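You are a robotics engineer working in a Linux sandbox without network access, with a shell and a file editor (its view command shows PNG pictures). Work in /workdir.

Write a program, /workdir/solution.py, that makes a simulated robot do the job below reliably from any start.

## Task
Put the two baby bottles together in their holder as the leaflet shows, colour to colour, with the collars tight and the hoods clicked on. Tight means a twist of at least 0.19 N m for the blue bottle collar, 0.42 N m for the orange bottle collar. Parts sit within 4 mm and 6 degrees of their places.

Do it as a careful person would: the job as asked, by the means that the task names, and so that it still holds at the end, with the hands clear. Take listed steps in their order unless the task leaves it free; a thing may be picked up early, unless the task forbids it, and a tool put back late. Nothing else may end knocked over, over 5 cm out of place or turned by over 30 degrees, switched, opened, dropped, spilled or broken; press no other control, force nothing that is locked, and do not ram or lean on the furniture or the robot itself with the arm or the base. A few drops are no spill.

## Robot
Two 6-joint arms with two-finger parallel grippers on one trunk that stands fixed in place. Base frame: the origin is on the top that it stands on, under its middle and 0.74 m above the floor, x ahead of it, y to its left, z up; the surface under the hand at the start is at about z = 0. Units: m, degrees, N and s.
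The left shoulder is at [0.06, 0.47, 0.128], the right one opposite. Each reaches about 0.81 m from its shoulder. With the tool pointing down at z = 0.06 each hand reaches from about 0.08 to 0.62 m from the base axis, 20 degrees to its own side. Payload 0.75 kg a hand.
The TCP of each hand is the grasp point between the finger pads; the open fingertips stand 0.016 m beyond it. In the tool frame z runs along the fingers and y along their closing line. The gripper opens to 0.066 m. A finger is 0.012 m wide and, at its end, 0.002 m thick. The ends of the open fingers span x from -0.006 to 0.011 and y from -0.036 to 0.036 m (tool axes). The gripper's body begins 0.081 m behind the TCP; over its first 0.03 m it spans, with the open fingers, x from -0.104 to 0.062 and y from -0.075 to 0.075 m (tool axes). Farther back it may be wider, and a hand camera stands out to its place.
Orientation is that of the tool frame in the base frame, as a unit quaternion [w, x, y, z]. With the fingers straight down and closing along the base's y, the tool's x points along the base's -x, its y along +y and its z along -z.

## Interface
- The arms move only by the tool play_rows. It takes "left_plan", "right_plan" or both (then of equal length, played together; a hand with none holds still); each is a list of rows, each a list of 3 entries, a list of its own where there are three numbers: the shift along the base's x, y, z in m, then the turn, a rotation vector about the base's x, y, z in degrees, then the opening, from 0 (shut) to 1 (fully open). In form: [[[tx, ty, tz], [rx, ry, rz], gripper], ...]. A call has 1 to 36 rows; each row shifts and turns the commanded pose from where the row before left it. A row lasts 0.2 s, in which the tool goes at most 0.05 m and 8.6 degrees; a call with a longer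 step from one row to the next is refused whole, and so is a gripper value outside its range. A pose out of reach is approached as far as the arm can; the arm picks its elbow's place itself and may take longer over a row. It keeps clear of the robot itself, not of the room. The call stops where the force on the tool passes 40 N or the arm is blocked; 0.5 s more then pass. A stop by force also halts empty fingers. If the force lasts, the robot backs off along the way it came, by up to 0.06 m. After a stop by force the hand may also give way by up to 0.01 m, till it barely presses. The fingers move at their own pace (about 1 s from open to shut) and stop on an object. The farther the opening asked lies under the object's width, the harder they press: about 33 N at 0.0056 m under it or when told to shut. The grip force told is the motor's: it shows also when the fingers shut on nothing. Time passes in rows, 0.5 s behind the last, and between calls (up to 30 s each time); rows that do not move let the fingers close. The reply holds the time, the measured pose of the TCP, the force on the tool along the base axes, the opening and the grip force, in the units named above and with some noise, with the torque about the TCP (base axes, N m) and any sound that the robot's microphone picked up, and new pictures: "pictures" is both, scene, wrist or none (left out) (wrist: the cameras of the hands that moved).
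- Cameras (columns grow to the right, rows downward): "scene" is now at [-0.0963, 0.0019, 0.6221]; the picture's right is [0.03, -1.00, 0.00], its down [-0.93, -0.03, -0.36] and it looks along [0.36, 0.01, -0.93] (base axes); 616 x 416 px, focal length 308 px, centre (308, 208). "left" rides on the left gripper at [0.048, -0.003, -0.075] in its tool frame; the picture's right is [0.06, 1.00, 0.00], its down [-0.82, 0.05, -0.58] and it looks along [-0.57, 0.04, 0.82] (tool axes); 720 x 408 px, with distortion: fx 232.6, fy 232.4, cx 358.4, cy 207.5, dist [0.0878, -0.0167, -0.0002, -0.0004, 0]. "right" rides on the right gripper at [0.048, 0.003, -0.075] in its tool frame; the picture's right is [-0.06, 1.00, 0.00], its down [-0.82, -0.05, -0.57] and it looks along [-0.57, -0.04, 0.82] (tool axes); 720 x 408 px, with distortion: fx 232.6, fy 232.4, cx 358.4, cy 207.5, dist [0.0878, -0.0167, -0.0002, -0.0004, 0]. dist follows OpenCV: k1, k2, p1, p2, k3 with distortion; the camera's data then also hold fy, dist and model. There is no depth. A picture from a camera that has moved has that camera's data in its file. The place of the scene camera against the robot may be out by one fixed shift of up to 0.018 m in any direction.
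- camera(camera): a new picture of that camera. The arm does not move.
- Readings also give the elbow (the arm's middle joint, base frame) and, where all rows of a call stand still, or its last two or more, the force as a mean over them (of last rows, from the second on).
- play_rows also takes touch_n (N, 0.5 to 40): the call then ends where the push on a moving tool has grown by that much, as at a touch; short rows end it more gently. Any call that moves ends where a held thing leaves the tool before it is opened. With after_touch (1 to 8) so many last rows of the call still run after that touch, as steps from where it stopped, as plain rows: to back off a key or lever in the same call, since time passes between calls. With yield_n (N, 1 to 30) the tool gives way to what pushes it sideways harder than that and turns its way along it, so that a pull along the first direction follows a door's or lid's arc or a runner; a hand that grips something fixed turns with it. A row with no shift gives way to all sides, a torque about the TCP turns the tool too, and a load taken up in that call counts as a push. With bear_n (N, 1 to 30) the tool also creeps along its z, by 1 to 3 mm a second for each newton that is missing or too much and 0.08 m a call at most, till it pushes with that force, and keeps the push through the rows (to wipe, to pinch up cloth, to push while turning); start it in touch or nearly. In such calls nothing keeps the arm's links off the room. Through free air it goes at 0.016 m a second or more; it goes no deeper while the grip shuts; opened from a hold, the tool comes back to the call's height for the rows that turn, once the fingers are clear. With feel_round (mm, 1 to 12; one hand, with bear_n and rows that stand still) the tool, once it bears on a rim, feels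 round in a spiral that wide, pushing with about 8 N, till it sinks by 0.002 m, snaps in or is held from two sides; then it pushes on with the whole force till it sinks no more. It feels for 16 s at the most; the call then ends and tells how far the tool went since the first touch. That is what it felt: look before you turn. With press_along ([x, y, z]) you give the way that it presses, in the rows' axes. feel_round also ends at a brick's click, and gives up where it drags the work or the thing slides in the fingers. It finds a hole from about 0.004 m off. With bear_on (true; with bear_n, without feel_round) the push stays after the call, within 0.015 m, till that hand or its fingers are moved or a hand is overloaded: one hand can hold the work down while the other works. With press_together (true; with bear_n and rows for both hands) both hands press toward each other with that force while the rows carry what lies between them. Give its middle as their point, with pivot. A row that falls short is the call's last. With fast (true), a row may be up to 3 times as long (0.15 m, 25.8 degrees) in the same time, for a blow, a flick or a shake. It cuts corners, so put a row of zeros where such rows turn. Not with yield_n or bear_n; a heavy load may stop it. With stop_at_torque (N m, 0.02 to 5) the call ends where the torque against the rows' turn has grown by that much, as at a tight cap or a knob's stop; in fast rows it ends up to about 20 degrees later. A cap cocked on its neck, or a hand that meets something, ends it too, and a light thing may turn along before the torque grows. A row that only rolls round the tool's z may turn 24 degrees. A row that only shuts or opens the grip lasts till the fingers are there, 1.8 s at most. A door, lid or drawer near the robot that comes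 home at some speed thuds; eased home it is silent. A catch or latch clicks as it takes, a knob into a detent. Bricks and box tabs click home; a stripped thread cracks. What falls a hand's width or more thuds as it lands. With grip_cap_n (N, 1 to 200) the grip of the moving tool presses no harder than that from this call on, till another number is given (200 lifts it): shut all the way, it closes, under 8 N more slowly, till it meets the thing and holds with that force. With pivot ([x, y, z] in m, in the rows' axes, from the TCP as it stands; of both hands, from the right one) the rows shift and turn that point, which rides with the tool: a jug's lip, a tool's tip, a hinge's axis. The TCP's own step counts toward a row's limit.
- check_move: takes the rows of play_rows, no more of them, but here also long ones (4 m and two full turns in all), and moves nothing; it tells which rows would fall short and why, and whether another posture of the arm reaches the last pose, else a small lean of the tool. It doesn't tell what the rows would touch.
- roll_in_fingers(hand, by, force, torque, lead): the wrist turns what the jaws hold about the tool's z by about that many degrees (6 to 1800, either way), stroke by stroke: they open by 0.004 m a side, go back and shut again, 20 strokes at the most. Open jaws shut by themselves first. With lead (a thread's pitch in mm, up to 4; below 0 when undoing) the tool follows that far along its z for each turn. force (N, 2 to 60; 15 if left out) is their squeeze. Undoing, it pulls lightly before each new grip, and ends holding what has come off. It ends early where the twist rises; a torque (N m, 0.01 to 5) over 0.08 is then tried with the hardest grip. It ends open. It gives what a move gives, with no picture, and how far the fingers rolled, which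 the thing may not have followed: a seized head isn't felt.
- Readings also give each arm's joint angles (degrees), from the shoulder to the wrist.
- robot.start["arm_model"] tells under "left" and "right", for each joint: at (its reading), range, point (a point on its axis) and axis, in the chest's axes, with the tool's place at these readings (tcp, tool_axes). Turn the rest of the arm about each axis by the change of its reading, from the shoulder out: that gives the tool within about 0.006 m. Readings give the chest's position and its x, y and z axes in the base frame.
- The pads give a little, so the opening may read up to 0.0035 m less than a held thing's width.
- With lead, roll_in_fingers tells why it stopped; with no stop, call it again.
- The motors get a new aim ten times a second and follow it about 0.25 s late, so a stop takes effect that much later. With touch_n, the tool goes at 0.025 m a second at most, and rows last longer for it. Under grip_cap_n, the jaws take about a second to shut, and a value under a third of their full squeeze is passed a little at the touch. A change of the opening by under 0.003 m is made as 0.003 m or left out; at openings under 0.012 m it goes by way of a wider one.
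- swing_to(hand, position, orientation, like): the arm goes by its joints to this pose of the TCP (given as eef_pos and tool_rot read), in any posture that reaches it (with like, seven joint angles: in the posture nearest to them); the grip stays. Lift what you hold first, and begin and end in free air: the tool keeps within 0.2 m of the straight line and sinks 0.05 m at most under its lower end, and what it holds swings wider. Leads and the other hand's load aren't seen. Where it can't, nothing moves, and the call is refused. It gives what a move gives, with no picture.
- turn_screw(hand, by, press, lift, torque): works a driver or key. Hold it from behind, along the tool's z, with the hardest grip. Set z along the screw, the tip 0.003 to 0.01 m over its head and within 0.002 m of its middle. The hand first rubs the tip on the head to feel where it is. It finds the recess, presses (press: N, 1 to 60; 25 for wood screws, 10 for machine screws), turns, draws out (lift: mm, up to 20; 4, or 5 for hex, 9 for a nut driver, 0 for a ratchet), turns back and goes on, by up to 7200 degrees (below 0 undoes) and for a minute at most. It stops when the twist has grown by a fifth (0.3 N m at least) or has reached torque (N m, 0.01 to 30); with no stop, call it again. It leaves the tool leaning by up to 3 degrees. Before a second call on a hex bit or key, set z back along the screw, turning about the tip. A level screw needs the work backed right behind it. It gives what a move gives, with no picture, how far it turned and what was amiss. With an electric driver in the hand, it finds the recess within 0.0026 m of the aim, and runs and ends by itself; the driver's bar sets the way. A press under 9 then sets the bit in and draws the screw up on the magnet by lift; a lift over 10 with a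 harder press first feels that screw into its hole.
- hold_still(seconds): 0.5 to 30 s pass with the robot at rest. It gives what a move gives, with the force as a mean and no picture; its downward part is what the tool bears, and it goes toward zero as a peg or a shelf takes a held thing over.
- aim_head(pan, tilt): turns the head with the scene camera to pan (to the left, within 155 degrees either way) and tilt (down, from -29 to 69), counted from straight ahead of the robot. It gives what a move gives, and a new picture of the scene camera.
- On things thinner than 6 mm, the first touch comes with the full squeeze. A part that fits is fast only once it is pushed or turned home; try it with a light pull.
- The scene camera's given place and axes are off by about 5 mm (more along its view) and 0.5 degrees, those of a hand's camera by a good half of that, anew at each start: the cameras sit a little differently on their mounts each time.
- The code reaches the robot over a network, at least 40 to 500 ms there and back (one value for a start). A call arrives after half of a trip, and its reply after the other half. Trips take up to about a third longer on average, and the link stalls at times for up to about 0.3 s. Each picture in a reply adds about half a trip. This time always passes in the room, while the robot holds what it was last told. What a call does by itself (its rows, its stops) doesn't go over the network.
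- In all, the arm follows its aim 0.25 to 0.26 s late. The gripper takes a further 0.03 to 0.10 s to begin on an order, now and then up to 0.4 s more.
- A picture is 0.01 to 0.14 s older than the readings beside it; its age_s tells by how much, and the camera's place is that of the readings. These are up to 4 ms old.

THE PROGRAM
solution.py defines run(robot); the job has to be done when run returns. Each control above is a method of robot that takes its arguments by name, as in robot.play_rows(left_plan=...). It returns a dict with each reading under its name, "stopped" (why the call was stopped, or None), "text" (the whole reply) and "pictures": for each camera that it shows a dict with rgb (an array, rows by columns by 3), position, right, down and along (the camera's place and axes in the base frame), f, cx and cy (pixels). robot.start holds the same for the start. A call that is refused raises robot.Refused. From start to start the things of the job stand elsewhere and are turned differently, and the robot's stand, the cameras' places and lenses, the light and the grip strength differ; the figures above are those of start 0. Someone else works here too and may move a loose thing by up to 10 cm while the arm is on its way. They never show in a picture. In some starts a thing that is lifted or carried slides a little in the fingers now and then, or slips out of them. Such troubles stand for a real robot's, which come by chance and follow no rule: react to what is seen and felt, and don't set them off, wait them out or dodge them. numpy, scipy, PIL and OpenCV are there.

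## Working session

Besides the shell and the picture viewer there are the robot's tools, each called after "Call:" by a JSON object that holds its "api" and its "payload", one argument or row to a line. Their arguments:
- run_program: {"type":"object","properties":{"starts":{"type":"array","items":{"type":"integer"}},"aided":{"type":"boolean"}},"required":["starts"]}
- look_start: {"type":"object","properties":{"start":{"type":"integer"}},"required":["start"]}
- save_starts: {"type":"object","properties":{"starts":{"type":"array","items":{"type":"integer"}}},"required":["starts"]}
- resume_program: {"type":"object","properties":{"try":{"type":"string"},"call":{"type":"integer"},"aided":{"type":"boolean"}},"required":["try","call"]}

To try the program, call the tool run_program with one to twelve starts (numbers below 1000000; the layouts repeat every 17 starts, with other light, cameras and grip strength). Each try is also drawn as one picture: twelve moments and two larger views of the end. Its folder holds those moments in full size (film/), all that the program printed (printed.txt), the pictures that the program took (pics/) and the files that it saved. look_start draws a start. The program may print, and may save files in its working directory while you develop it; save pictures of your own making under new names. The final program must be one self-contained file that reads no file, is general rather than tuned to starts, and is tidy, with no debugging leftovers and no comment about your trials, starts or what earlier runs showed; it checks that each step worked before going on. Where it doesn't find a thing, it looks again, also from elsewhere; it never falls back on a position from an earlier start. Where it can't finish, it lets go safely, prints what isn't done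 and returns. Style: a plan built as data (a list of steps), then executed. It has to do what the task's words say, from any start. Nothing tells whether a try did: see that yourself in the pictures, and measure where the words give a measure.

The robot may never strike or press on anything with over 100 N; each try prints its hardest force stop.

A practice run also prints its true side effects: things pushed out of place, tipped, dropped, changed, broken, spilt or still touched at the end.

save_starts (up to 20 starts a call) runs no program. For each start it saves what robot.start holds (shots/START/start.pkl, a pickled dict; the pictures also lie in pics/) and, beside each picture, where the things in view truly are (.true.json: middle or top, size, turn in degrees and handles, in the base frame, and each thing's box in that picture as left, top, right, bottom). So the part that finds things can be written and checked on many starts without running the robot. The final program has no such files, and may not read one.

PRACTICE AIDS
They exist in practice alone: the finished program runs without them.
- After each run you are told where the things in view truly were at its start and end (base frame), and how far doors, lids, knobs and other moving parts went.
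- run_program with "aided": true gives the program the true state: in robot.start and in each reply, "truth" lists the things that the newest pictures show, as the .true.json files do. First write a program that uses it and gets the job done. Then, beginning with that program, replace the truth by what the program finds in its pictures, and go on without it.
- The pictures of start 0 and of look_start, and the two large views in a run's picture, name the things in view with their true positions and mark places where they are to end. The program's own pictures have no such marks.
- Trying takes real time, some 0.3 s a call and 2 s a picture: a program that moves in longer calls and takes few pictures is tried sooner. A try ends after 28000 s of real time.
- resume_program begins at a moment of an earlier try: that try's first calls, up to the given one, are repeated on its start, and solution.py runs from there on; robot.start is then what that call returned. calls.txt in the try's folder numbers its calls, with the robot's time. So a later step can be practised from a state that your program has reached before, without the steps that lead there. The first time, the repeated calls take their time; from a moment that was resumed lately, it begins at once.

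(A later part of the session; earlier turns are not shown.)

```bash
        ahead = heading(collar.place() - arm.shoulder)
        yaws = ahead + np.radians(np.arange(50, -51, -5) if pitch else np.arange(155, -156, -10))
        costs = [strain(arm, gap, self.on_collar(collar, yaw, pitch), 0.025 * Z) for yaw in yaws]
        limit = min(costs) + 3
        runs = [list(run) for free, run in itertools.groupby(zip(costs, yaws), lambda pair: pair[0] < limit) if free]
        run = np.array(max(runs, key=len, default=[(np.inf, 0)]))
        return run[:, 0].mean() + 4 * pitch ** 2, run[0, 1], run[0, 1] - run[-1, 1]

    def turner(self, collar):
        """The best hand to turn a collar alone, as (arm, pitch, first yaw, angle)."""
        offers = [(arm, pitch, *self.sweep(arm, collar, pitch)) for arm in self.arms for pitch in PITCHES[:4]]
        arm, pitch, _, first, angle = min(offers, key=lambda offer: offer[2] + 10 / (offer[4] + 0.01))
        self.room.log('turner', arm.hand, pitch / DEG, first / DEG, angle / DEG)  # DEV
        if angle < 25 * DEG:
            raise Trouble(f'no hand has room to turn the {collar.name}')
        return arm, pitch, first, angle

    def on_collar(self, collar, yaw, pitch):
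        part = PARTS[collar.name]
        height = part.waist + (part.grip - part.waist) * np.cos(pitch) + MM + 3 * MM * np.sin(pitch)
        return grip_pose(collar.place() + height * Z, yaw, pitch, PAD * [0.5, 1, 1])

    def grasp_collar(self, arm, collar, yaw, pitch):
        """Takes hold of a collar. Gives the tool's pose as a function of the angle screwed clockwise."""
        def over(yaw, height=8 * MM):
            return shifted(self.on_collar(collar, yaw, pitch), height * Z)

        if norm(apply(arm.pose(), PAD) - collar.place()) > 0.03:
            self.room.go(arm, over(yaw, 0.035))
            self.see(arm, collar.parent)
        else:
            ahead = heading(collar.place() - arm.shoulder)
            now = ahead + wrap(heading(arm.pose()[:, 1]) - np.pi / 2 - ahead)
            arm.follow([arm.reach(over(angle)) for angle in np.linspace(now, yaw, int(abs(yaw - now) / (7 * DEG)) + 2)])
        arm.settle(over(yaw), 2 * MM, PAD)
        self.inspect(arm, collar)
        arm.settle(over(yaw, 0), 0.8 * MM, PAD)
        self.close(arm, collar)
        start = arm.pose()
        middle = apply(start, apply(inv(start), collar.place() + 0.008 * Z) * [1, 0, 1])
        return lambda angle: shifted(pivoted(middle, -angle * Z) @ start, -angle * THREAD * Z)

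    def inspect(self, arm, collar):
        """Looks how far down a collar is, and how the handles under it are turned."""
        if not self.fastened(collar):
            collar.loosen(spread(0.2, 0.2, 1.5, 1, 1, 0))
        collar.parent.loosen(WOBBLING)
        self.things['holder'].loosen(0.3 * STANDING)
        if self.things['handle ring'].parent is collar.parent:
            self.room.find_turn(self.room.snap(arm), self.things['handle ring'])
        self.see(arm, collar)

    def spin(self, arm, tool, angle, press):
        """Turns a grasped collar while pressing on it, and lets go."""
        angles = [0, 0, *np.linspace(0, angle, int(abs(angle) / (6 * DEG)) + 3), angle, angle]
        arm.bear([tool(a) for a in angles], [press / 3, press / 1.5] + [press] * (len(angles) - 4) + [press / 2, 0])
        self.let_go(arm)

    def screw(self, name):
        """Runs a collar down its thread; pressing on it keeps the bottle from turning along."""
        collar = self.things[name]
        self.overlook()
        arm, pitch, first, angle = self.turner(collar)
        whole = max(collar.local()[2, 3] - PARTS[name].seat[2], 0) / THREAD + 60 * DEG
        strokes = int(whole / angle) + 1
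        for _ in range(strokes):
            tool = self.grasp_collar(arm, collar, first - (angle - whole / strokes) / 2, pitch)
            self.spin(arm, tool, whole / strokes, 15)
            collar.base = shifted(collar.base, -(whole - 60 * DEG) / strokes * THREAD * Z)
        arm.glide(shifted(arm.pose(), 0.012 * Z))
        self.inspect(arm, collar)
        self.withdraw(arm)
        self.confirm(collar, fastened=True)

    def handles_off(self):
        """The angle between the handles and the holder."""
        ring, holder = [heading(self.things[name].pose()[:, 0]) for name in ('handle ring', 'holder')]
        return wrap(ring - holder, np.pi)

    def align(self, name):
        """Turns the bottle by its collar till the handles lie along the holder."""
        collar = next(thing for thing in self.room.stack(self.things[name].parent) if PARTS[thing.name].twist)
        for _ in range(5):
            self.room.log('handles', self.handles_off() / DEG)  # DEV
            if abs(self.handles_off()) < 2 * DEG:
                return
            self.overlook()
            arm, pitch, first, angle = self.turner(collar)
            by = np.clip(self.handles_off(), -angle, angle)
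            tool = self.grasp_collar(arm, collar, first - (angle - by) / 2, pitch)
            self.spin(arm, tool, np.clip(self.handles_off(), by - 3 * DEG, by + 3 * DEG), 2)
            arm.glide(shifted(arm.pose(), 0.012 * Z))
            self.inspect(arm, collar)
            self.withdraw(arm)
        raise Trouble('the handles do not line up')

    def steadier(self, collar):
        """One hand's grip on the bottle's side and its way back, with the other hand's pitch and turn on the collar."""
        bottle, offers = collar.parent, []
        for arm in self.arms:
            gap = self.room.clearance(arm, [bottle])
            for yaw, pitch in itertools.product(np.radians(np.arange(-180, 180, 10)), np.radians([65, 75])):
                grip = grip_pose(0.054 * Z, yaw, pitch)
                pose = bottle.pose() @ grip
                back = 0.02 * Z - 0.045 * unit(pose[:3, 2] * [1, 1, 0])
                cost = strain(arm, gap, pose, back)
                for lean in np.radians([0, 10, 20, 28, 35, 42, 50]) if cost < np.inf else []:
                    more, first, angle = self.sweep(self.room.other(arm), collar, lean, arm.reach(pose))
                    if angle > 12 * DEG:
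                        offers.append((cost + more + 1 / angle, arm, grip, back, lean, first, angle))
        for offer in cheapest_first(offers):
            self.room.log('steadier', offer[0], offer[1].hand, heading(offer[2][:, 2]) / DEG, 180 - tilt(offer[2]) / DEG, np.degrees(offer[4:]))  # DEV
            if offer[1].clears_body(bottle.pose() @ offer[2]):
                return offer[1:]
        raise Trouble(f'no hand can steady the {bottle.name}')

    def twist(self, arm, tool, angle, enough):
        """Turns a grasped collar bit by bit till the twist is enough or grows no more. Gives the twist reached."""
        felt, done = [0.0] * 6, 0.0
        arm.bear([tool(0)] * 2, 4)
        while done < angle and np.mean(felt[-2:]) < enough:
            if min(felt[-6:]) > enough / 2 and sum(felt[-3:]) < sum(felt[-6:-3]):
                break
            done += (5 if felt[-1] < 0.15 else 2.5 if felt[-1] < enough else 0.3) * DEG
            arm.bear([tool(done)], 4)
            felt.append(arm.twist)
            self.room.twist_log(arm, done)  # DEV
        arm.bear([tool(done - felt[-1] / STIFFNESS[5] * share) for share in (0.4, 0.8)], [2, 0])
        self.let_go(arm)
        return np.convolve(felt, [0.5, 0.5]).max()

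    def tighten(self, name):
        """Tightens a collar while the other hand holds the bottle."""
        collar, needed = self.things[name], PARTS[name].twist
        self.overlook()
        helper, grip, back, pitch, first, angle = self.steadier(collar)
        arm, by = self.room.other(helper), min(angle, 40 * DEG)
        self.reach_round(helper, collar.parent, grip, back)
        self.close(helper, collar.parent)
        for _ in range(int(120 * DEG / by)):
            tool = self.grasp_collar(arm, collar, first - (angle - by) / 2, pitch)
            felt = self.twist(arm, tool, by, needed + 0.25)
            if felt > needed + 0.15:
                break
        self.withdraw(arm)
        self.withdraw(helper)
        self.inspect(arm, collar)
        self.confirm(collar, fastened=True)
        if felt < needed + 0.1:
            raise Trouble(f'the {name} took only {felt:.2f} N m')

    # pressing

    def click(self, name):
        """Presses on top of a hood with the fingertips till it snaps on."""
        hood = self.things[name]
        self.clear_up()
        arm, pose = self.stance(apply(hood.pose(), hood.shape.points[:, 2].max() * Z), FINGERTIP, self.column(hood))
        grip = shifted(pose, -hood.place())
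        self.room.go(arm, shifted(pose, 0.015 * Z))
        self.see(arm, hood)
        arm.set_opening(0.014)
        touch = shifted(grip, hood.place())
        arm.settle(shifted(touch, 2 * MM * Z), 1.5 * MM, FINGERTIP)
        arm.heard = ''
        for force in range(4, 35, 3):
            arm.bear([shifted(touch, np.clip((arm.pose() - touch)[2, 3], -4 * MM, 0) * Z)], force)
            self.room.log('press', force, arm.reply[arm.hand + '_force'], (arm.pose() - touch)[:3, 3] / MM, arm.heard)  # DEV
            if arm.heard or norm((arm.pose() - touch)[:2, 3]) > 8 * MM:
                break
        arm.bear([touch] * 2, [force / 2, 0])
        arm.glide(shifted(touch, 0.015 * Z))
        self.let_go(arm)
        if 'snap' not in arm.heard and 'click' not in arm.heard:
            hood.doubtful = True
            raise Trouble(f'the {name} did not click')
        hood.attach(hood.parent, frame(PARTS[name].seat), 0.2 * WOBBLING)

    # ending

    def withdraw(self, arm):
        """Backs a hand out of whatever it is at; an empty one opens first."""
        if not arm.held:
            self.let_go(arm)
        tool = arm.pose()
        if tool[2, 3] < 0.18:
            sideways = tool[2, 2] > -0.5 and not arm.held
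            back = 0.02 * Z - 0.05 * unit(tool[:3, 2] * [1, 1, 0]) if sideways else min(0.055, 0.19 - tool[2, 3]) * Z
            share = next((share for share in (1, 0.6, 0.3) if arm.inverse(shifted(tool, share * back)) is not None), 0)
            arm.glide(shifted(tool, share * back))

    def set_down(self, arm, spot):
        """Feels for the table with a part that lies in the fingers in an unknown way, and lets go there."""
        thing = arm.held
        pose = frame([*spot, 0], pointing(heading(spot - arm.shoulder[:2])))
        self.room.go(arm, shifted(pose, 0.12 * Z))
        for height in np.arange(0.11, 0.021, -0.008):
            arm.glide(shifted(pose, height * Z), step=3 * MM, free=False)
            if arm.pose()[2, 3] > height + 3 * MM:
                break
        self.let_go(arm)
        self.lose(thing)
        arm.glide(shifted(pose, 0.16 * Z))

    def recover(self):
        """Frees the hands for another go at a step."""
        reply, troubles = self.robot.hold_still(seconds=2), (Trouble, self.robot.Refused)
        for arm in self.arms:
            arm.note(reply)
            if arm.held and arm.opening < arm.width / 3:
                self.dropped(arm)
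        for arm in sorted(self.arms, key=lambda arm: -arm.pose()[2, 3]):
            with suppress(*troubles):
                self.withdraw(arm)
        for arm, blindly in itertools.product(self.arms, (False, True)):
            for spot in self.free_spots(arm.held)[:2] if arm.held else []:
                with suppress(*troubles):
                    if arm.held and blindly:
                        self.set_down(arm, spot)
                    elif arm.held:
                        self.put(arm, Goal(None, spot))
                if arm.held and arm.opening < arm.width / 3:
                    return self.recover()

    def dropped(self, arm):
        """Notes that the held part has left the fingers; over its seat it may have fallen into place."""
        thing, part = arm.held, PARTS[arm.held.name]
        target, thing.shape, arm.held = self.things[part.on], part.shape, None
        if target.known and norm((thing.place() - apply(target.pose(), part.seat))[:2]) < 0.025:
            thing.attach(target, frame(part.seat + part.rest * Z), WOBBLING)
            thing.doubtful = True
        else:
            self.lose(thing)

    def review(self, _):
        """Looks the finished bottles over."""
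        for name in ('blue hood', 'orange hood', 'handle ring'):
            thing = self.things[name]
            thing.parent.loosen(WOBBLING)
            self.examine(thing)
            if not (self.sits(thing, 1.3, fastened=True) and self.sits(thing.parent, 1.3)):
                raise Trouble(f'the {name} does not sit right')
        self.align('handle ring')
        self.overlook()


EOF
cat > src/i_plan.py <<'EOF'
# ---------------------------------------------------------------- the plan

Step = namedtuple('Step', 'number action name')
PLAN = [Step(number, *step) for number, step in enumerate([
    ('survey', 'table'),
    ('fit', 'blue bottle'),
    ('fit', 'orange bottle'),
    ('fit', 'handle ring'),
    ('fit', 'blue teat'),
    ('fit', 'orange teat'),
    ('fit', 'blue collar'),
    ('screw', 'blue collar'),
    ('fit', 'orange collar'),
    ('screw', 'orange collar'),
    ('align', 'handle ring'),
    ('tighten', 'blue collar'),
    ('tighten', 'orange collar'),
    ('align', 'handle ring'),
    ('fit', 'blue hood'),
    ('click', 'blue hood'),
    ('fit', 'orange hood'),
    ('click', 'orange hood'),
    ('review', 'work'),
])]
TRIES = {'survey': 3, 'fit': 8, 'screw': 4, 'align': 3, 'tighten': 3, 'click': 3, 'review': 2}
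NEEDED_TO_GO_ON = ('survey', 'fit', 'screw')


def run(robot):
    job, failures = Job(robot), Counter()
    dev_start(job)  # DEV
    while steps := [step for step in PLAN if step not in job.done and failures[step] < TRIES[step.action]]:
        step = steps[0]
        dev_step(job, step)  # DEV
        try:
            getattr(job, step.action)(step.name)
            job.done.add(step)
        except (Trouble, robot.Refused) as trouble:
            print(f'Trying to {step.action} the {step.name}: {trouble}')
            failures[step] += 1
            job.recover()
            if failures[step] == TRIES[step.action] and step.action in NEEDED_TO_GO_ON:
                break
    for arm in job.arms:
        with suppress(Trouble, robot.Refused):
            job.room.park(arm)
    left = [f'{step.action} the {step.name}' for step in PLAN if step not in job.done]
    print('Not done: ' + ', '.join(left) if left else 'Both bottles are put together.')
EOF
cat > tmp/e1.py <<'EOF'
import sys; sys.path.insert(0,'dev')
from ed import *
rep('a',"from collections import Counter\n","from collections import Counter, namedtuple\n")
rep('b','''    """Closed, painted surfaces of four-sided faces."""

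    def __init__(self, *solids):
        self.solids = solids
''','''    """Closed, painted surfaces of four-sided faces, and the tilts at which they lie when fallen over."""

    def __init__(self, *solids, lies=()):
        self.solids, self.lies = solids, np.radians(lies)
''','''    def squashed(self, share):
        return Shape(*[(rings * (1, share, 1), paint) for rings, paint in self.solids])
''','''    def squashed(self, direction, share):
        squash = np.eye(3) - (1 - share) * np.outer(direction, direction)
        return Shape(*[(rings @ squash, paint) for rings, paint in self.solids])
''',"[PLAIN, CLEAR, colour] + [PLAIN] * 5))","[PLAIN, CLEAR, colour] + [PLAIN] * 5), lies=[90])",
"[colour] * 5 + [SHADE] * 3))","[colour] * 5 + [SHADE] * 3), lies=[90, 180])",
'''    return Shape(turned([(0, 0), (24.7, 0), (24.7, 25.2), (20.5, 36), (18.4, 42), (15, 44), (0, 44)], colour))
''','''    profile = [(0, 0), (24.7, 0), (24.7, 25.2), (20.5, 36), (18.4, 42), (15, 44), (0, 44)]
    return Shape(turned(profile, colour), lies=[90, 180])
''',"ORANGE, way) for way in (1, -1)])","ORANGE, way) for way in (1, -1)], lies=[69, 180])",
"(0, 41.1)], AMBER))","(0, 41.1)], AMBER), lies=[111])")
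rep('c',"        self.known = False\n","        self.known = self.doubtful = False\n")
rep('e',"        self.read, self.held, self.sounds = None, None, []\n","        self.read, self.held, self.width, self.heard = None, None, 0.0, ''\n",
"        self.sounds += [line for line in reply.get('text', '').splitlines() if line.startswith('heard')]\n",
"        self.heard += ''.join(line for line in reply.get('text', '').splitlines() if line.startswith('heard'))\n")
rep('d','''def edge_terms(picture, body, outline, reach):
    """Normal equations for a twist of the body from its edges, and the share of them that fit."""''','''def edge_terms(picture, body, outline, reach):
    """Normal equations for a twist of the body from its edges, and which of them fit."""''',
"sums[:6, 6], (found & (abs(offsets) < 2.5 * sigma))[paints > CLEAR].mean()","sums[:6, 6], found & (abs(offsets) < 2.5 * sigma)",
"""                matrix, vector, fits[body] = edge_terms(picture, body, outline, reach)
""","""                matrix, vector, fitting = edge_terms(picture, body, outline, reach)
                fits[body] = fitting[outline[2] > CLEAR].mean()
""",
'''def observe(''','''def support(picture, bodies, body):
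    """How well a picture bears out the estimate of a body, by its edges and its patch (0 to 1)."""
    view = View(picture, bodies)
    outline, match = view.outline(body), view.match(body, 0.1 * np.eye(2))
    if len(outline[0]) < 8 or not match:
        return 0.0
    return edge_terms(picture, body, outline, 2)[2].mean() * match[0]


def observe(''')
block('f',"def resting(shape","class Room:",'''def resting(shape, place, rotation=np.eye(3)):
    """The pose of a shape that touches the table, with its middle over a place."""
    return frame([*(place - rotation[:2] @ shape.middle), -(shape.points @ rotation[2]).min()], rotation)


def resting_turns(thing):
    """The ways that a thing may be turned on the table."""
    for lie in [0, *thing.shape.lies] if thing.doubtful else [0]:
        oblong = thing.shape in (RING_SHAPE, HOLDER_SHAPE)
        for yaw in range(0, 360 if 0 < lie < 3 else 180 if oblong else 1, 12):
            yield turn(yaw * DEG * Z) @ turn(lie * X)


''')
block('f',"    def spot(self, picture, things):","    def find_leaflet",'''    def candidates(self, picture, things):
        """Where things may lie, by the coloured patches that nothing else explains, as (overlap, pose, thing)."""
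        absent = [part for thing in things for part in self.stack(thing)]
        view, offers = View(picture, [body for body in self.shown(picture) if body not in absent]), []
        for thing in things:
            colour = thing.shape.colour
            for patch in picture.patches(colour):
                if np.isin(view.cast_others(None, picture.rays(patch))[1], (colour, PLAIN, CLEAR)).mean() < 0.5:
                    offers += [(*self.try_at(view, thing.shape, patch.mean(0), rotation), thing)
                               for rotation in resting_turns(thing)]
        return sorted((offer for offer in offers if offer[0] > 0.4), key=lambda offer: -offer[0])

    def spot(self, picture, things):
        """Looks for things at places that are free. Gives their poses."""
        absent = [part for thing in things for part in self.stack(thing)] + [arm.held for arm in self.arms]
        found = {}
        for _, pose, thing in self.candidates(picture, things):
            if thing not in found:
                taken = [MAST[:1, :3]] + self.clouds(absent + [self.things['holder']] * thing.doubtful)
                taken += [apply(found[other], other.shape.cloud) for other in found]
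                taken += [[place] for shape, place in self.refuted if shape is thing.shape]
                if norm((np.concatenate(taken) - apply(pose, thing.shape.coloured.mean(0)))[:, :2], axis=1).min() > 0.015:
                    found[thing] = pose
        return found

    def likeliest(self, picture, thing, body, guesses, lead=0.0):
        """Takes on the best guess at a thing's shape, and at the pose and play of the body that carries it.

        A guess with more play than the best so far has to fit better by the lead.
        """
        belief, bodies = self.belief, self.shown(picture)
        mean, cov, best, score = belief.mean.copy(), belief.cov.copy(), guesses[0], -1

        def assume(guess):
            belief.mean, belief.cov = mean.copy(), cov.copy()
            thing.shape, body.base = guess[:2]
            body.loosen(guess[2])

        for guess in guesses:
            handicap = lead * (norm(guess[2]) > norm(best[2]))
            if score + handicap < 0.95:
                assume(guess)
                observe(belief, picture, bodies)
                new = support(picture, bodies, thing)
                self.guess_log(picture, thing, guess, new)  # DEV
                if new > score + handicap:
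                    best, score = guess, new
        assume(best)

    def find_lie(self, picture, thing):
        """Finds how a thing lies on the table near where it is thought to be."""
        poses, middle = [thing.pose()], apply(thing.pose(), thing.shape.middle)
        for _, pose, _ in self.candidates(picture, [thing]):
            ends = apply(pose, thing.shape.middle + [[0, 0, 0], [0, 0, 0.03]])
            new = all(norm(ends - apply(other, thing.shape.middle + [[0, 0, 0], [0, 0, 0.03]])) > 0.012
                      for other in poses[1:])
            if new and len(poses) < 8 and norm(ends[0] - middle) < 0.12:
                poses.append(pose)
        thing.attach(None, poses[0], np.zeros(6))
        self.likeliest(picture, thing, thing, [(thing.shape, pose, STANDING) for pose in poses])

''')
block('f',"    def find_turn(self, picture, thing):","    # getting about",'''    def find_turn(self, picture, thing):
        """Finds how a thing is turned about its own axis."""
        view, base, offers = View(picture, self.shown(picture)), thing.base, []
        for yaw in np.radians(np.arange(-90, 90, 5)):
            thing.base = base @ frame(rotation=turn(yaw * Z))
            offers.append(((view.match(thing, 4 * np.eye(2)) or [0])[0], thing.base))
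        poses = base, max(offers, key=lambda offer: offer[0])[1]
        self.likeliest(picture, thing, thing, [(thing.shape, pose, spread(0.7, 0.7, 0.2, 0.3, 0.3, 3)) for pose in poses])

''')
rep('dev/hooks.py',"b.at, b.shape.points[:, 1].max() / PARTS[n].shape.points[:, 1].max() if n in PARTS else 1) for n, b in B.items()},",
"b.at, 1) for n, b in B.items()}, doubtful=[n for n, b in B.items() if b.doubtful],",
"        if sq < 0.999: b.shape = PARTS[n].shape.squashed(sq)\n","        b.doubtful = n in S.get('doubtful', [])\n",
"Room.report = report\n",'''Room.report = report
def guess_log(self, pic, b, guess, score):
    t = _true(self.reply.get('truth') or [], b)
    _log('    guess', b.name, 'round' if guess[0] is getattr(PARTS.get(b.name), 'shape', 0) else 'squashed', round(guess[2][0] / MM, 1), f'{score:.2f}', f't{tilt(b.pose()) / DEG:.1f}', *([f'/{t[0]["tilt"]}', np.round(t[1], 1).tolist()] if t else []))
Room.guess_log = guess_log
''',
"vars(job).update(S['job']);","job.done = {s for s in PLAN if tuple(s) in S['done']};",
"job={k: v for k, v in vars(job).items() if k not in ('room', 'robot', 'arms', 'things')})","done={tuple(s) for s in job.done})",
"    if step == STOP: raise _Stop","    if step[1:] == STOP: raise _Stop",
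"job.arms[0].reply['time_s']","max(a.reply['time_s'] for a in job.arms)")
EOF
python3 tmp/e1.py && python3 dev/build.py; cat dev/vt.py | head -60; ls shots/0 shots/0/pics; python3 -c "
import json;print(open('shots/0/pics/000_scene.true.json').read()[:600])"
```

```text
1901 lines
# vision test helpers
import pickle,glob,json,time,sys
for f in sorted(glob.glob('/workdir/src/[a-d]_*.py')): exec(compile(open(f).read(),f,'exec'))
exec(open('/workdir/dev/shapes_par.py').read())
sys.path.insert(0,'/workdir/dev'); import kin
np.set_printoptions(precision=2,suppress=True,linewidth=220)
def key(n):
    k=n.split()[-1]
    return k if k in('teat','holder','ring','mug','leaflet') else n.split()[0]+' '+k
def true_pose(t):
    k=key(t['name']); c=np.array(t['centre'],float); c[2]=(sum(t['foot_top_z'])+c[2])/3-{'teat':.0205,'holder':.015,'ring':.025,'mug':.048,'leaflet':.1325,'bottle':.0575,'collar':.0085,'hood':.022}[k.split()[-1]]
    if abs(c[2])<0.001: c[2]=0
    if k=='ring': c[2]+=0.0441
    a=t['yaw']*DEG
    if k=='leaflet': a=wrap(a+np.pi/2,np.pi); c-=turn(a*Z)@[0.0965,0,0]
    return frame(c,turn(a*Z))
def given(d):
    u,_,v=np.linalg.svd(np.array([d['right'],d['down'],d['along']],float).T); return frame(d['position'],u@v)
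def draw(pic,rgb,bodies,sc=2,fits={}):
    im=cv2.resize(np.ascontiguousarray(rgb),None,fx=sc,fy=sc,interpolation=cv2.INTER_CUBIC); v=View(pic,bodies)
    for b in bodies:
        p,n,c=v.outline(b)
        if not len(p): continue
        px=pixel_rates(pic,b,p)[0]; o=pic.find_edges(px,n,c,2)
        for u,k in zip(px,o): cv2.circle(im,tuple(np.round(((u+.5)*sc-.5)*16).astype(int)),10,(0,255,255) if abs(k)<1.2 else (255,0,255),-1,cv2.LINE_AA,4)
        if b in fits: cv2.putText(im,'%.2f/%.2f'%(fits[b],getattr(pic,'overlaps',{}).get(b,0)),tuple((px.max(0)*sc).astype(int)),0,0.4,(255,255,0),1,cv2.LINE_AA)
    return im
def mont(ims,cols=2,out='/workdir/tmp/m.png'):
    h=max(i.shape[0] for i in ims);w=max(i.shape[1] for i in ims); M=np.zeros((h*((len(ims)+cols-1)//cols),w*min(cols,len(ims)),3),np.uint8)
    for k,i in enumerate(ims): M[k//cols*h:k//cols*h+i.shape[0],k%cols*w:k%cols*w+i.shape[1]]=i
    cv2.imwrite(out,M[...,::-1])
OFF={'right':np.array([-1.07,0.03,-0.07,1.91,1.33,-1.14]),'left':np.array([-1.07,-0.25,0.08,2.76,1.53,1.28])}
def setup(r,h,truth,off=True):
    B=Belief(); tool=Body(B,'tool'); p,R=kin.fk(h,kin.q6(r,h)); d=r['pictures'][h]
    cam=Body(B,'cam'); cam.attach(tool,inv(frame(p,R))@given(d),spread(2,2,2,.25,.25,.25))
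    tool.attach(None,frame(*kin.fk(h,kin.q6(r,h)+OFF[h]*off)),spread(2,2,2,.6,.6,.6) if off else spread(10,10,10,3,3,3))
    bodies=[]
    for t in truth:
        if t['tilt']>1: return None
        b=Body(B,key(t['name']),SHAPES[key(t['name'])]); T=true_pose(t); up=T[2,3]>0
        b.attach(None,T,spread(.35,.35,.3*up,.5*up,.5*up,.3) if b.name!='mug' else spread(15,15,0,0,0,0)); bodies.append(b)
    F=[]
    for s in(1,-1):
        b=Body(B,('finger',s),SHAPES['finger',s]); b.attach(tool,frame(s*Y*r[h+'_opening']/2),spread(0,.1,0,0,0,0)); F.append(b)
    return B,Picture(d,cam,np.zeros((0,4))),bodies+F,F
shots/0:
pics
start.pkl

shots/0/pics:
000_left.json
000_left.png
000_left.true.json
000_right.json
000_right.png
000_right.true.json
000_scene.json
000_scene.png
000_scene.true.json
{"time_s": 0.0, "things": [{"name": "bottle holder", "centre": [0.133, -0.049, 0.015], "size": [0.23, 0.085, 0.03], "yaw": -91.0, "tilt": 0, "foot_top_z": [0.0, 0.03], "box": [285, 184, 394, 225]}, {"name": "blue baby bottle", "centre": [0.117, 0.133, 0.058], "size": [0.054, 0.054, 0.115], "yaw": 179.0, "tilt": 0, "foot_top_z": [0.0, 0.115], "box": [232, 178, 266, 222]}, {"name": "bottle teat", "centre": [0.097, 0.241, 0.021], "size": [0.038, 0.038, 0.041], "yaw": 99.0, "tilt": 0, "foot_top_z": [0.0, 0.041], "box": [193, 208, 211, 226]}, {"name": "orange baby bottle", "centre": [0.24, -0.238, 
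```

```bash
cd /workdir && wc -l src/*.py solution.py && ls runs | tail -20
```

```text
    83 src/a_geometry.py
    97 src/b_shapes.py
    60 src/c_belief.py
   275 src/d_vision.py
   262 src/e_arm.py
   258 src/f_room.py
   108 src/g_parts.py
   606 src/h_job.py
    48 src/i_plan.py
  1901 solution.py
  3698 total
012_start0
013_start0
014_start0
015_start0
016_start0
017_start0
018_start0
020_start0
021_start0
022_start1
022_start2
022_start3
023_start1
023_start2
023_start3
023_start4
024_start1
024_start2
024_start3
024_start4
```

```bash
cd /workdir && cat src/a_geometry.py src/b_shapes.py src/c_belief.py
```

```text
"""Puts two baby bottles together in their holder.

The outlines of known shapes are fitted to the pictures. One Kalman filter holds
the poses of all things together with the errors of the joints and the camera
mounts, so every picture also calibrates the arm that took it. PLAN, at the end,
lists the steps. Units: metres, radians and newtons; shapes are given in mm.
"""
import itertools
from collections import Counter, namedtuple
from contextlib import suppress
from dataclasses import dataclass
from functools import cached_property

import cv2
import numpy as np
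from scipy.linalg import block_diag
from scipy.spatial import cKDTree
from scipy.spatial.transform import Rotation

MM = 0.001
DEG = np.pi / 180
X, Y, Z = np.eye(3)
inv, norm = np.linalg.inv, np.linalg.norm


class Trouble(Exception):
    """A step did not work out."""


# ---------------------------------------------------------------- geometry

def turn(vector):
    return cv2.Rodrigues(np.asarray(vector, float))[0]


def turn_vector(rotation):
    return Rotation.from_matrix(rotation).as_rotvec()


def frame(position=(0, 0, 0), rotation=np.eye(3)):
    pose = np.eye(4)
    pose[:3, :3], pose[:3, 3] = rotation, position
    return pose


def apply(pose, points):
    return np.asarray(points) @ pose[:3, :3].T + pose[:3, 3]


def shifted(pose, shift):
    return frame(shift) @ pose


def pivoted(point, vector):
    """A turn about an axis through a point."""
    return frame(point, turn(vector)) @ frame(-np.asarray(point))


def unit(vectors):
    return vectors / (norm(vectors, axis=-1, keepdims=True) + 1e-20)


def heading(vector):
    return np.arctan2(vector[1], vector[0])


def wrap(angle, period=2 * np.pi):
    return (angle + period / 2) % period - period / 2


def tilt(pose):
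    return np.arccos(np.clip(pose[2, 2], -1, 1))


def ramp(value, zero, one):
    return np.clip((value - zero) / (one - zero), 0, 1)


def spread(x, y, z, about_x, about_y, about_z):
    """Standard deviations of a pose, from mm and degrees."""
    return np.array([x * MM, y * MM, z * MM, about_x * DEG, about_y * DEG, about_z * DEG])


# ---------------------------------------------------------------- shapes

NOTHING, SHADE, PLAIN, CLEAR, DARK, WHITE, GREEN, TEAL, BLUE, ORANGE, AMBER = range(11)


def turned(profile, paint, x=0, sides=40):
    """Rings of a solid of revolution; the (r, z) profile runs anticlockwise."""
    r, z = np.array(profile, float).T[:, :, None]
    angle = np.arange(sides) * 2 * np.pi / sides
    rings = np.stack([x + r * np.cos(angle), r * np.sin(angle), z + 0 * angle], -1)
    return rings, paint


def bar(sections, paint):
    """Rings of a solid through four-cornered sections, closed at both ends."""
    sections = np.array(sections, float)
    first, last = [np.tile(end.mean(0), (1, 4, 1)) for end in sections[[0, -1]]]
    return np.concatenate([first, sections, last]), paint


def strap(sections, half_width, paint, way=1):
    """A bar of even width in y; each section is (outer x, outer z, inner x, inner z)."""
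    w = half_width
    corners = [[(a, -w, b), (c, -w, d), (c, w, d), (a, w, b)] for a, b, c, d in sections]
    return bar(np.array(corners) * (way, way, 1), paint)


class Shape:
    """Closed, painted surfaces of four-sided faces, and the tilts at which they lie when fallen over."""

    def __init__(self, *solids, lies=()):
        self.solids, self.lies = solids, np.radians(lies)
        points, faces, across, paints = [], [], [], []
        for rings, paint in solids:
            at = sum(map(len, points)) + np.arange(rings[..., 0].size).reshape(rings.shape[:2])
            beside, above = np.roll(at, -1, 1), np.roll(at, -1, 0)
            points.append(rings.reshape(-1, 3) * MM)
            faces.append(np.stack([at, beside, np.roll(above, -1, 1), above], -1).reshape(-1, 4))
            across.append(np.stack([np.roll(at, 1, 0), beside, above, np.roll(at, 1, 1)], -1).reshape(-1, 4))
            paints.append(np.broadcast_to(paint, at.T.shape).T.ravel())
        self.points, self.faces, self.across, self.paints = map(np.concatenate, (points, faces, across, paints))
        corners = self.points[self.faces]
        self.normals = unit(np.cross(corners[:, 2] - corners[:, 0], corners[:, 3] - corners[:, 1]))
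        self.colour = self.paints.max()
        self.coloured = self.points[np.unique(self.faces[self.paints == self.colour])]
        self.middle = (self.points.min(0) + self.points.max(0)) / 2
        self.radius = norm(self.points - self.middle, axis=1).max()

    @cached_property
    def cloud(self):
        """Points all over the surface."""
        cloud = []
        for a, b, c, d in self.points[self.faces]:
            across, along = [int(norm(side) / (8 * MM)) + 2 for side in (b - a, d - a)]
            cloud.append(np.linspace(np.linspace(a, b, across), np.linspace(d, c, across), along).reshape(-1, 3))
        cloud = np.concatenate(cloud)
        return cloud[np.unique(np.round(cloud / (4 * MM)), axis=0, return_index=True)[1]]

    def squashed(self, direction, share):
        squash = np.eye(3) - (1 - share) * np.outer(direction, direction)
        return Shape(*[(rings @ squash, paint) for rings, paint in self.solids])


def bottle_shape(colour):
    profile = [(0, 0), (26.9, 0), (26.9, 69.9), (26.9, 86.3), (26.9, 91), (19, 99), (19, 115), (0, 115)]
    return Shape(turned(profile, [PLAIN, CLEAR, colour] + [PLAIN] * 5), lies=[90])


def collar_shape(colour):
    profile = [(20, 0), (25.1, 0), (25.1, 10.8), (21.1, 10.8), (21.1, 16.9), (15.4, 16.9), (15.4, 13.5), (20, 13.5)]
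    return Shape(turned(profile, [colour] * 5 + [SHADE] * 3), lies=[90, 180])


def hood_shape(colour):
    profile = [(0, 0), (24.7, 0), (24.7, 25.2), (20.5, 36), (18.4, 42), (15, 44), (0, 44)]
    return Shape(turned(profile, colour), lies=[90, 180])


def finger_shape(side):
    sections = [(26, -33, 5, 36, -80), (22, -23, 5, 28, -50), (16.7, -15, 3.5, 16.4, -25), (8.4, -1.5, 0.05, 1.9, 16)]
    corners = [[(x, side * y, z) for x, y in ((near, gap), (near, gap + thick), (far, gap + thick), (far, gap))][::side]
               for near, far, gap, thick, z in sections]
    return Shape(bar(corners, [PLAIN] * 3 + [DARK, DARK, PLAIN]))


HANDLE = [(24, 5.8, 24, 0), (45.9, 5.8, 43.2, 0), (57, -6.7, 50.2, -8.2), (56.5, -35.4, 50.3, -34.4),
          (51.4, -44.1, 45.2, -42.1)]
RING_SHAPE = Shape(turned([(20.4, 0), (25.9, 0), (25.9, 5.8), (20.4, 5.8)], ORANGE),
                   *[strap(HANDLE, 8.7, ORANGE, way) for way in (1, -1)], lies=[69, 180])
TEAT_SHAPE = Shape(turned([(0, 0), (13.6, 0), (13.6, 5.1), (19, 5.1), (19, 6.7), (15, 6.7), (15.7, 12), (13, 23),
                           (7.5, 27.8), (5, 30), (5.8, 37.4), (4, 41.1), (0, 41.1)], AMBER), lies=[111])
HOLDER_SHAPE = Shape(strap([(-114.6, 5, -114.6, 0), (114.6, 5, 114.6, 0)], 42.1, [[PLAIN]] * 3 + [[WHITE]]),
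                     *[turned([(28.5, 5), (31.7, 5), (31.7, 28.6), (28.5, 28.6)], GREEN, x) for x in (-60, 60)])
MUG_SHAPE = Shape(turned([(0, 0), (40, 0), (40, 96), (0, 96)], [TEAL, TEAL, PLAIN, PLAIN]))
LEAFLET_SHAPE = Shape(strap([(0, 2, 2, 0), (191, 265, 193, 263)], 210, WHITE))


# ---------------------------------------------------------------- estimated poses

class Belief:
    """Mean and covariance of everything that is estimated."""

    def __init__(self):
        self.mean, self.cov = np.zeros(0), np.zeros((0, 0))

    def add(self, sigma):
        self.mean = np.r_[self.mean, np.zeros(len(sigma))]
        self.cov = block_diag(self.cov, np.diag(np.square(sigma)))
        return slice(len(self.mean) - len(sigma), len(self.mean))

    def fade(self, at, keep, sigma):
        """Keeps that share of an estimate and adds independent uncertainty."""
        keep = np.broadcast_to(keep, len(sigma))
        self.mean[at] *= keep
        self.cov[at] *= keep[:, None]
        self.cov[:, at] *= keep
        self.cov[at, at] += np.diag(np.square(sigma))


class Body:
    """A rigid thing with an uncertain pose on its parent; no parent means the table."""

    def __init__(self, belief, name, shape=None):
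        self.belief, self.name, self.shape = belief, name, shape
        self.at = belief.add(np.zeros(6))
        self.parent, self.base = None, frame()
        self.known = self.doubtful = False

    def attach(self, parent, local, sigma):
        self.parent, self.base, self.known = parent, local, True
        self.belief.fade(self.at, 0, sigma)

    def loosen(self, sigma):
        """Allows that the body has moved by about that much, unless it is very uncertain already."""
        self.belief.fade(self.at, 1, sigma * (np.diag(self.belief.cov)[self.at] < spread(12, 12, 12, 8, 8, 8) ** 2))

    def local(self):
        error = self.belief.mean[self.at]
        return frame(self.base[:3, 3] + error[:3], turn(error[3:]) @ self.base[:3, :3])

    def pose(self):
        return self.parent.pose() @ self.local() if self.parent else self.local()

    def place(self):
        return self.pose()[:3, 3]

    def twists(self):
        """How the body moves (velocity at the origin, spin) with each estimated number."""
        if self.parent:
            outer, twists = self.parent.pose(), self.parent.twists()
        else:
            outer, twists = frame(), np.zeros((6, len(self.belief.mean)))
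        axes, origin = outer[:3, :3], apply(outer, self.local()[:3, 3])
        twists[:, self.at] = np.block([[axes, np.cross(origin, axes.T).T], [np.zeros((3, 3)), axes]])
        return twists
```

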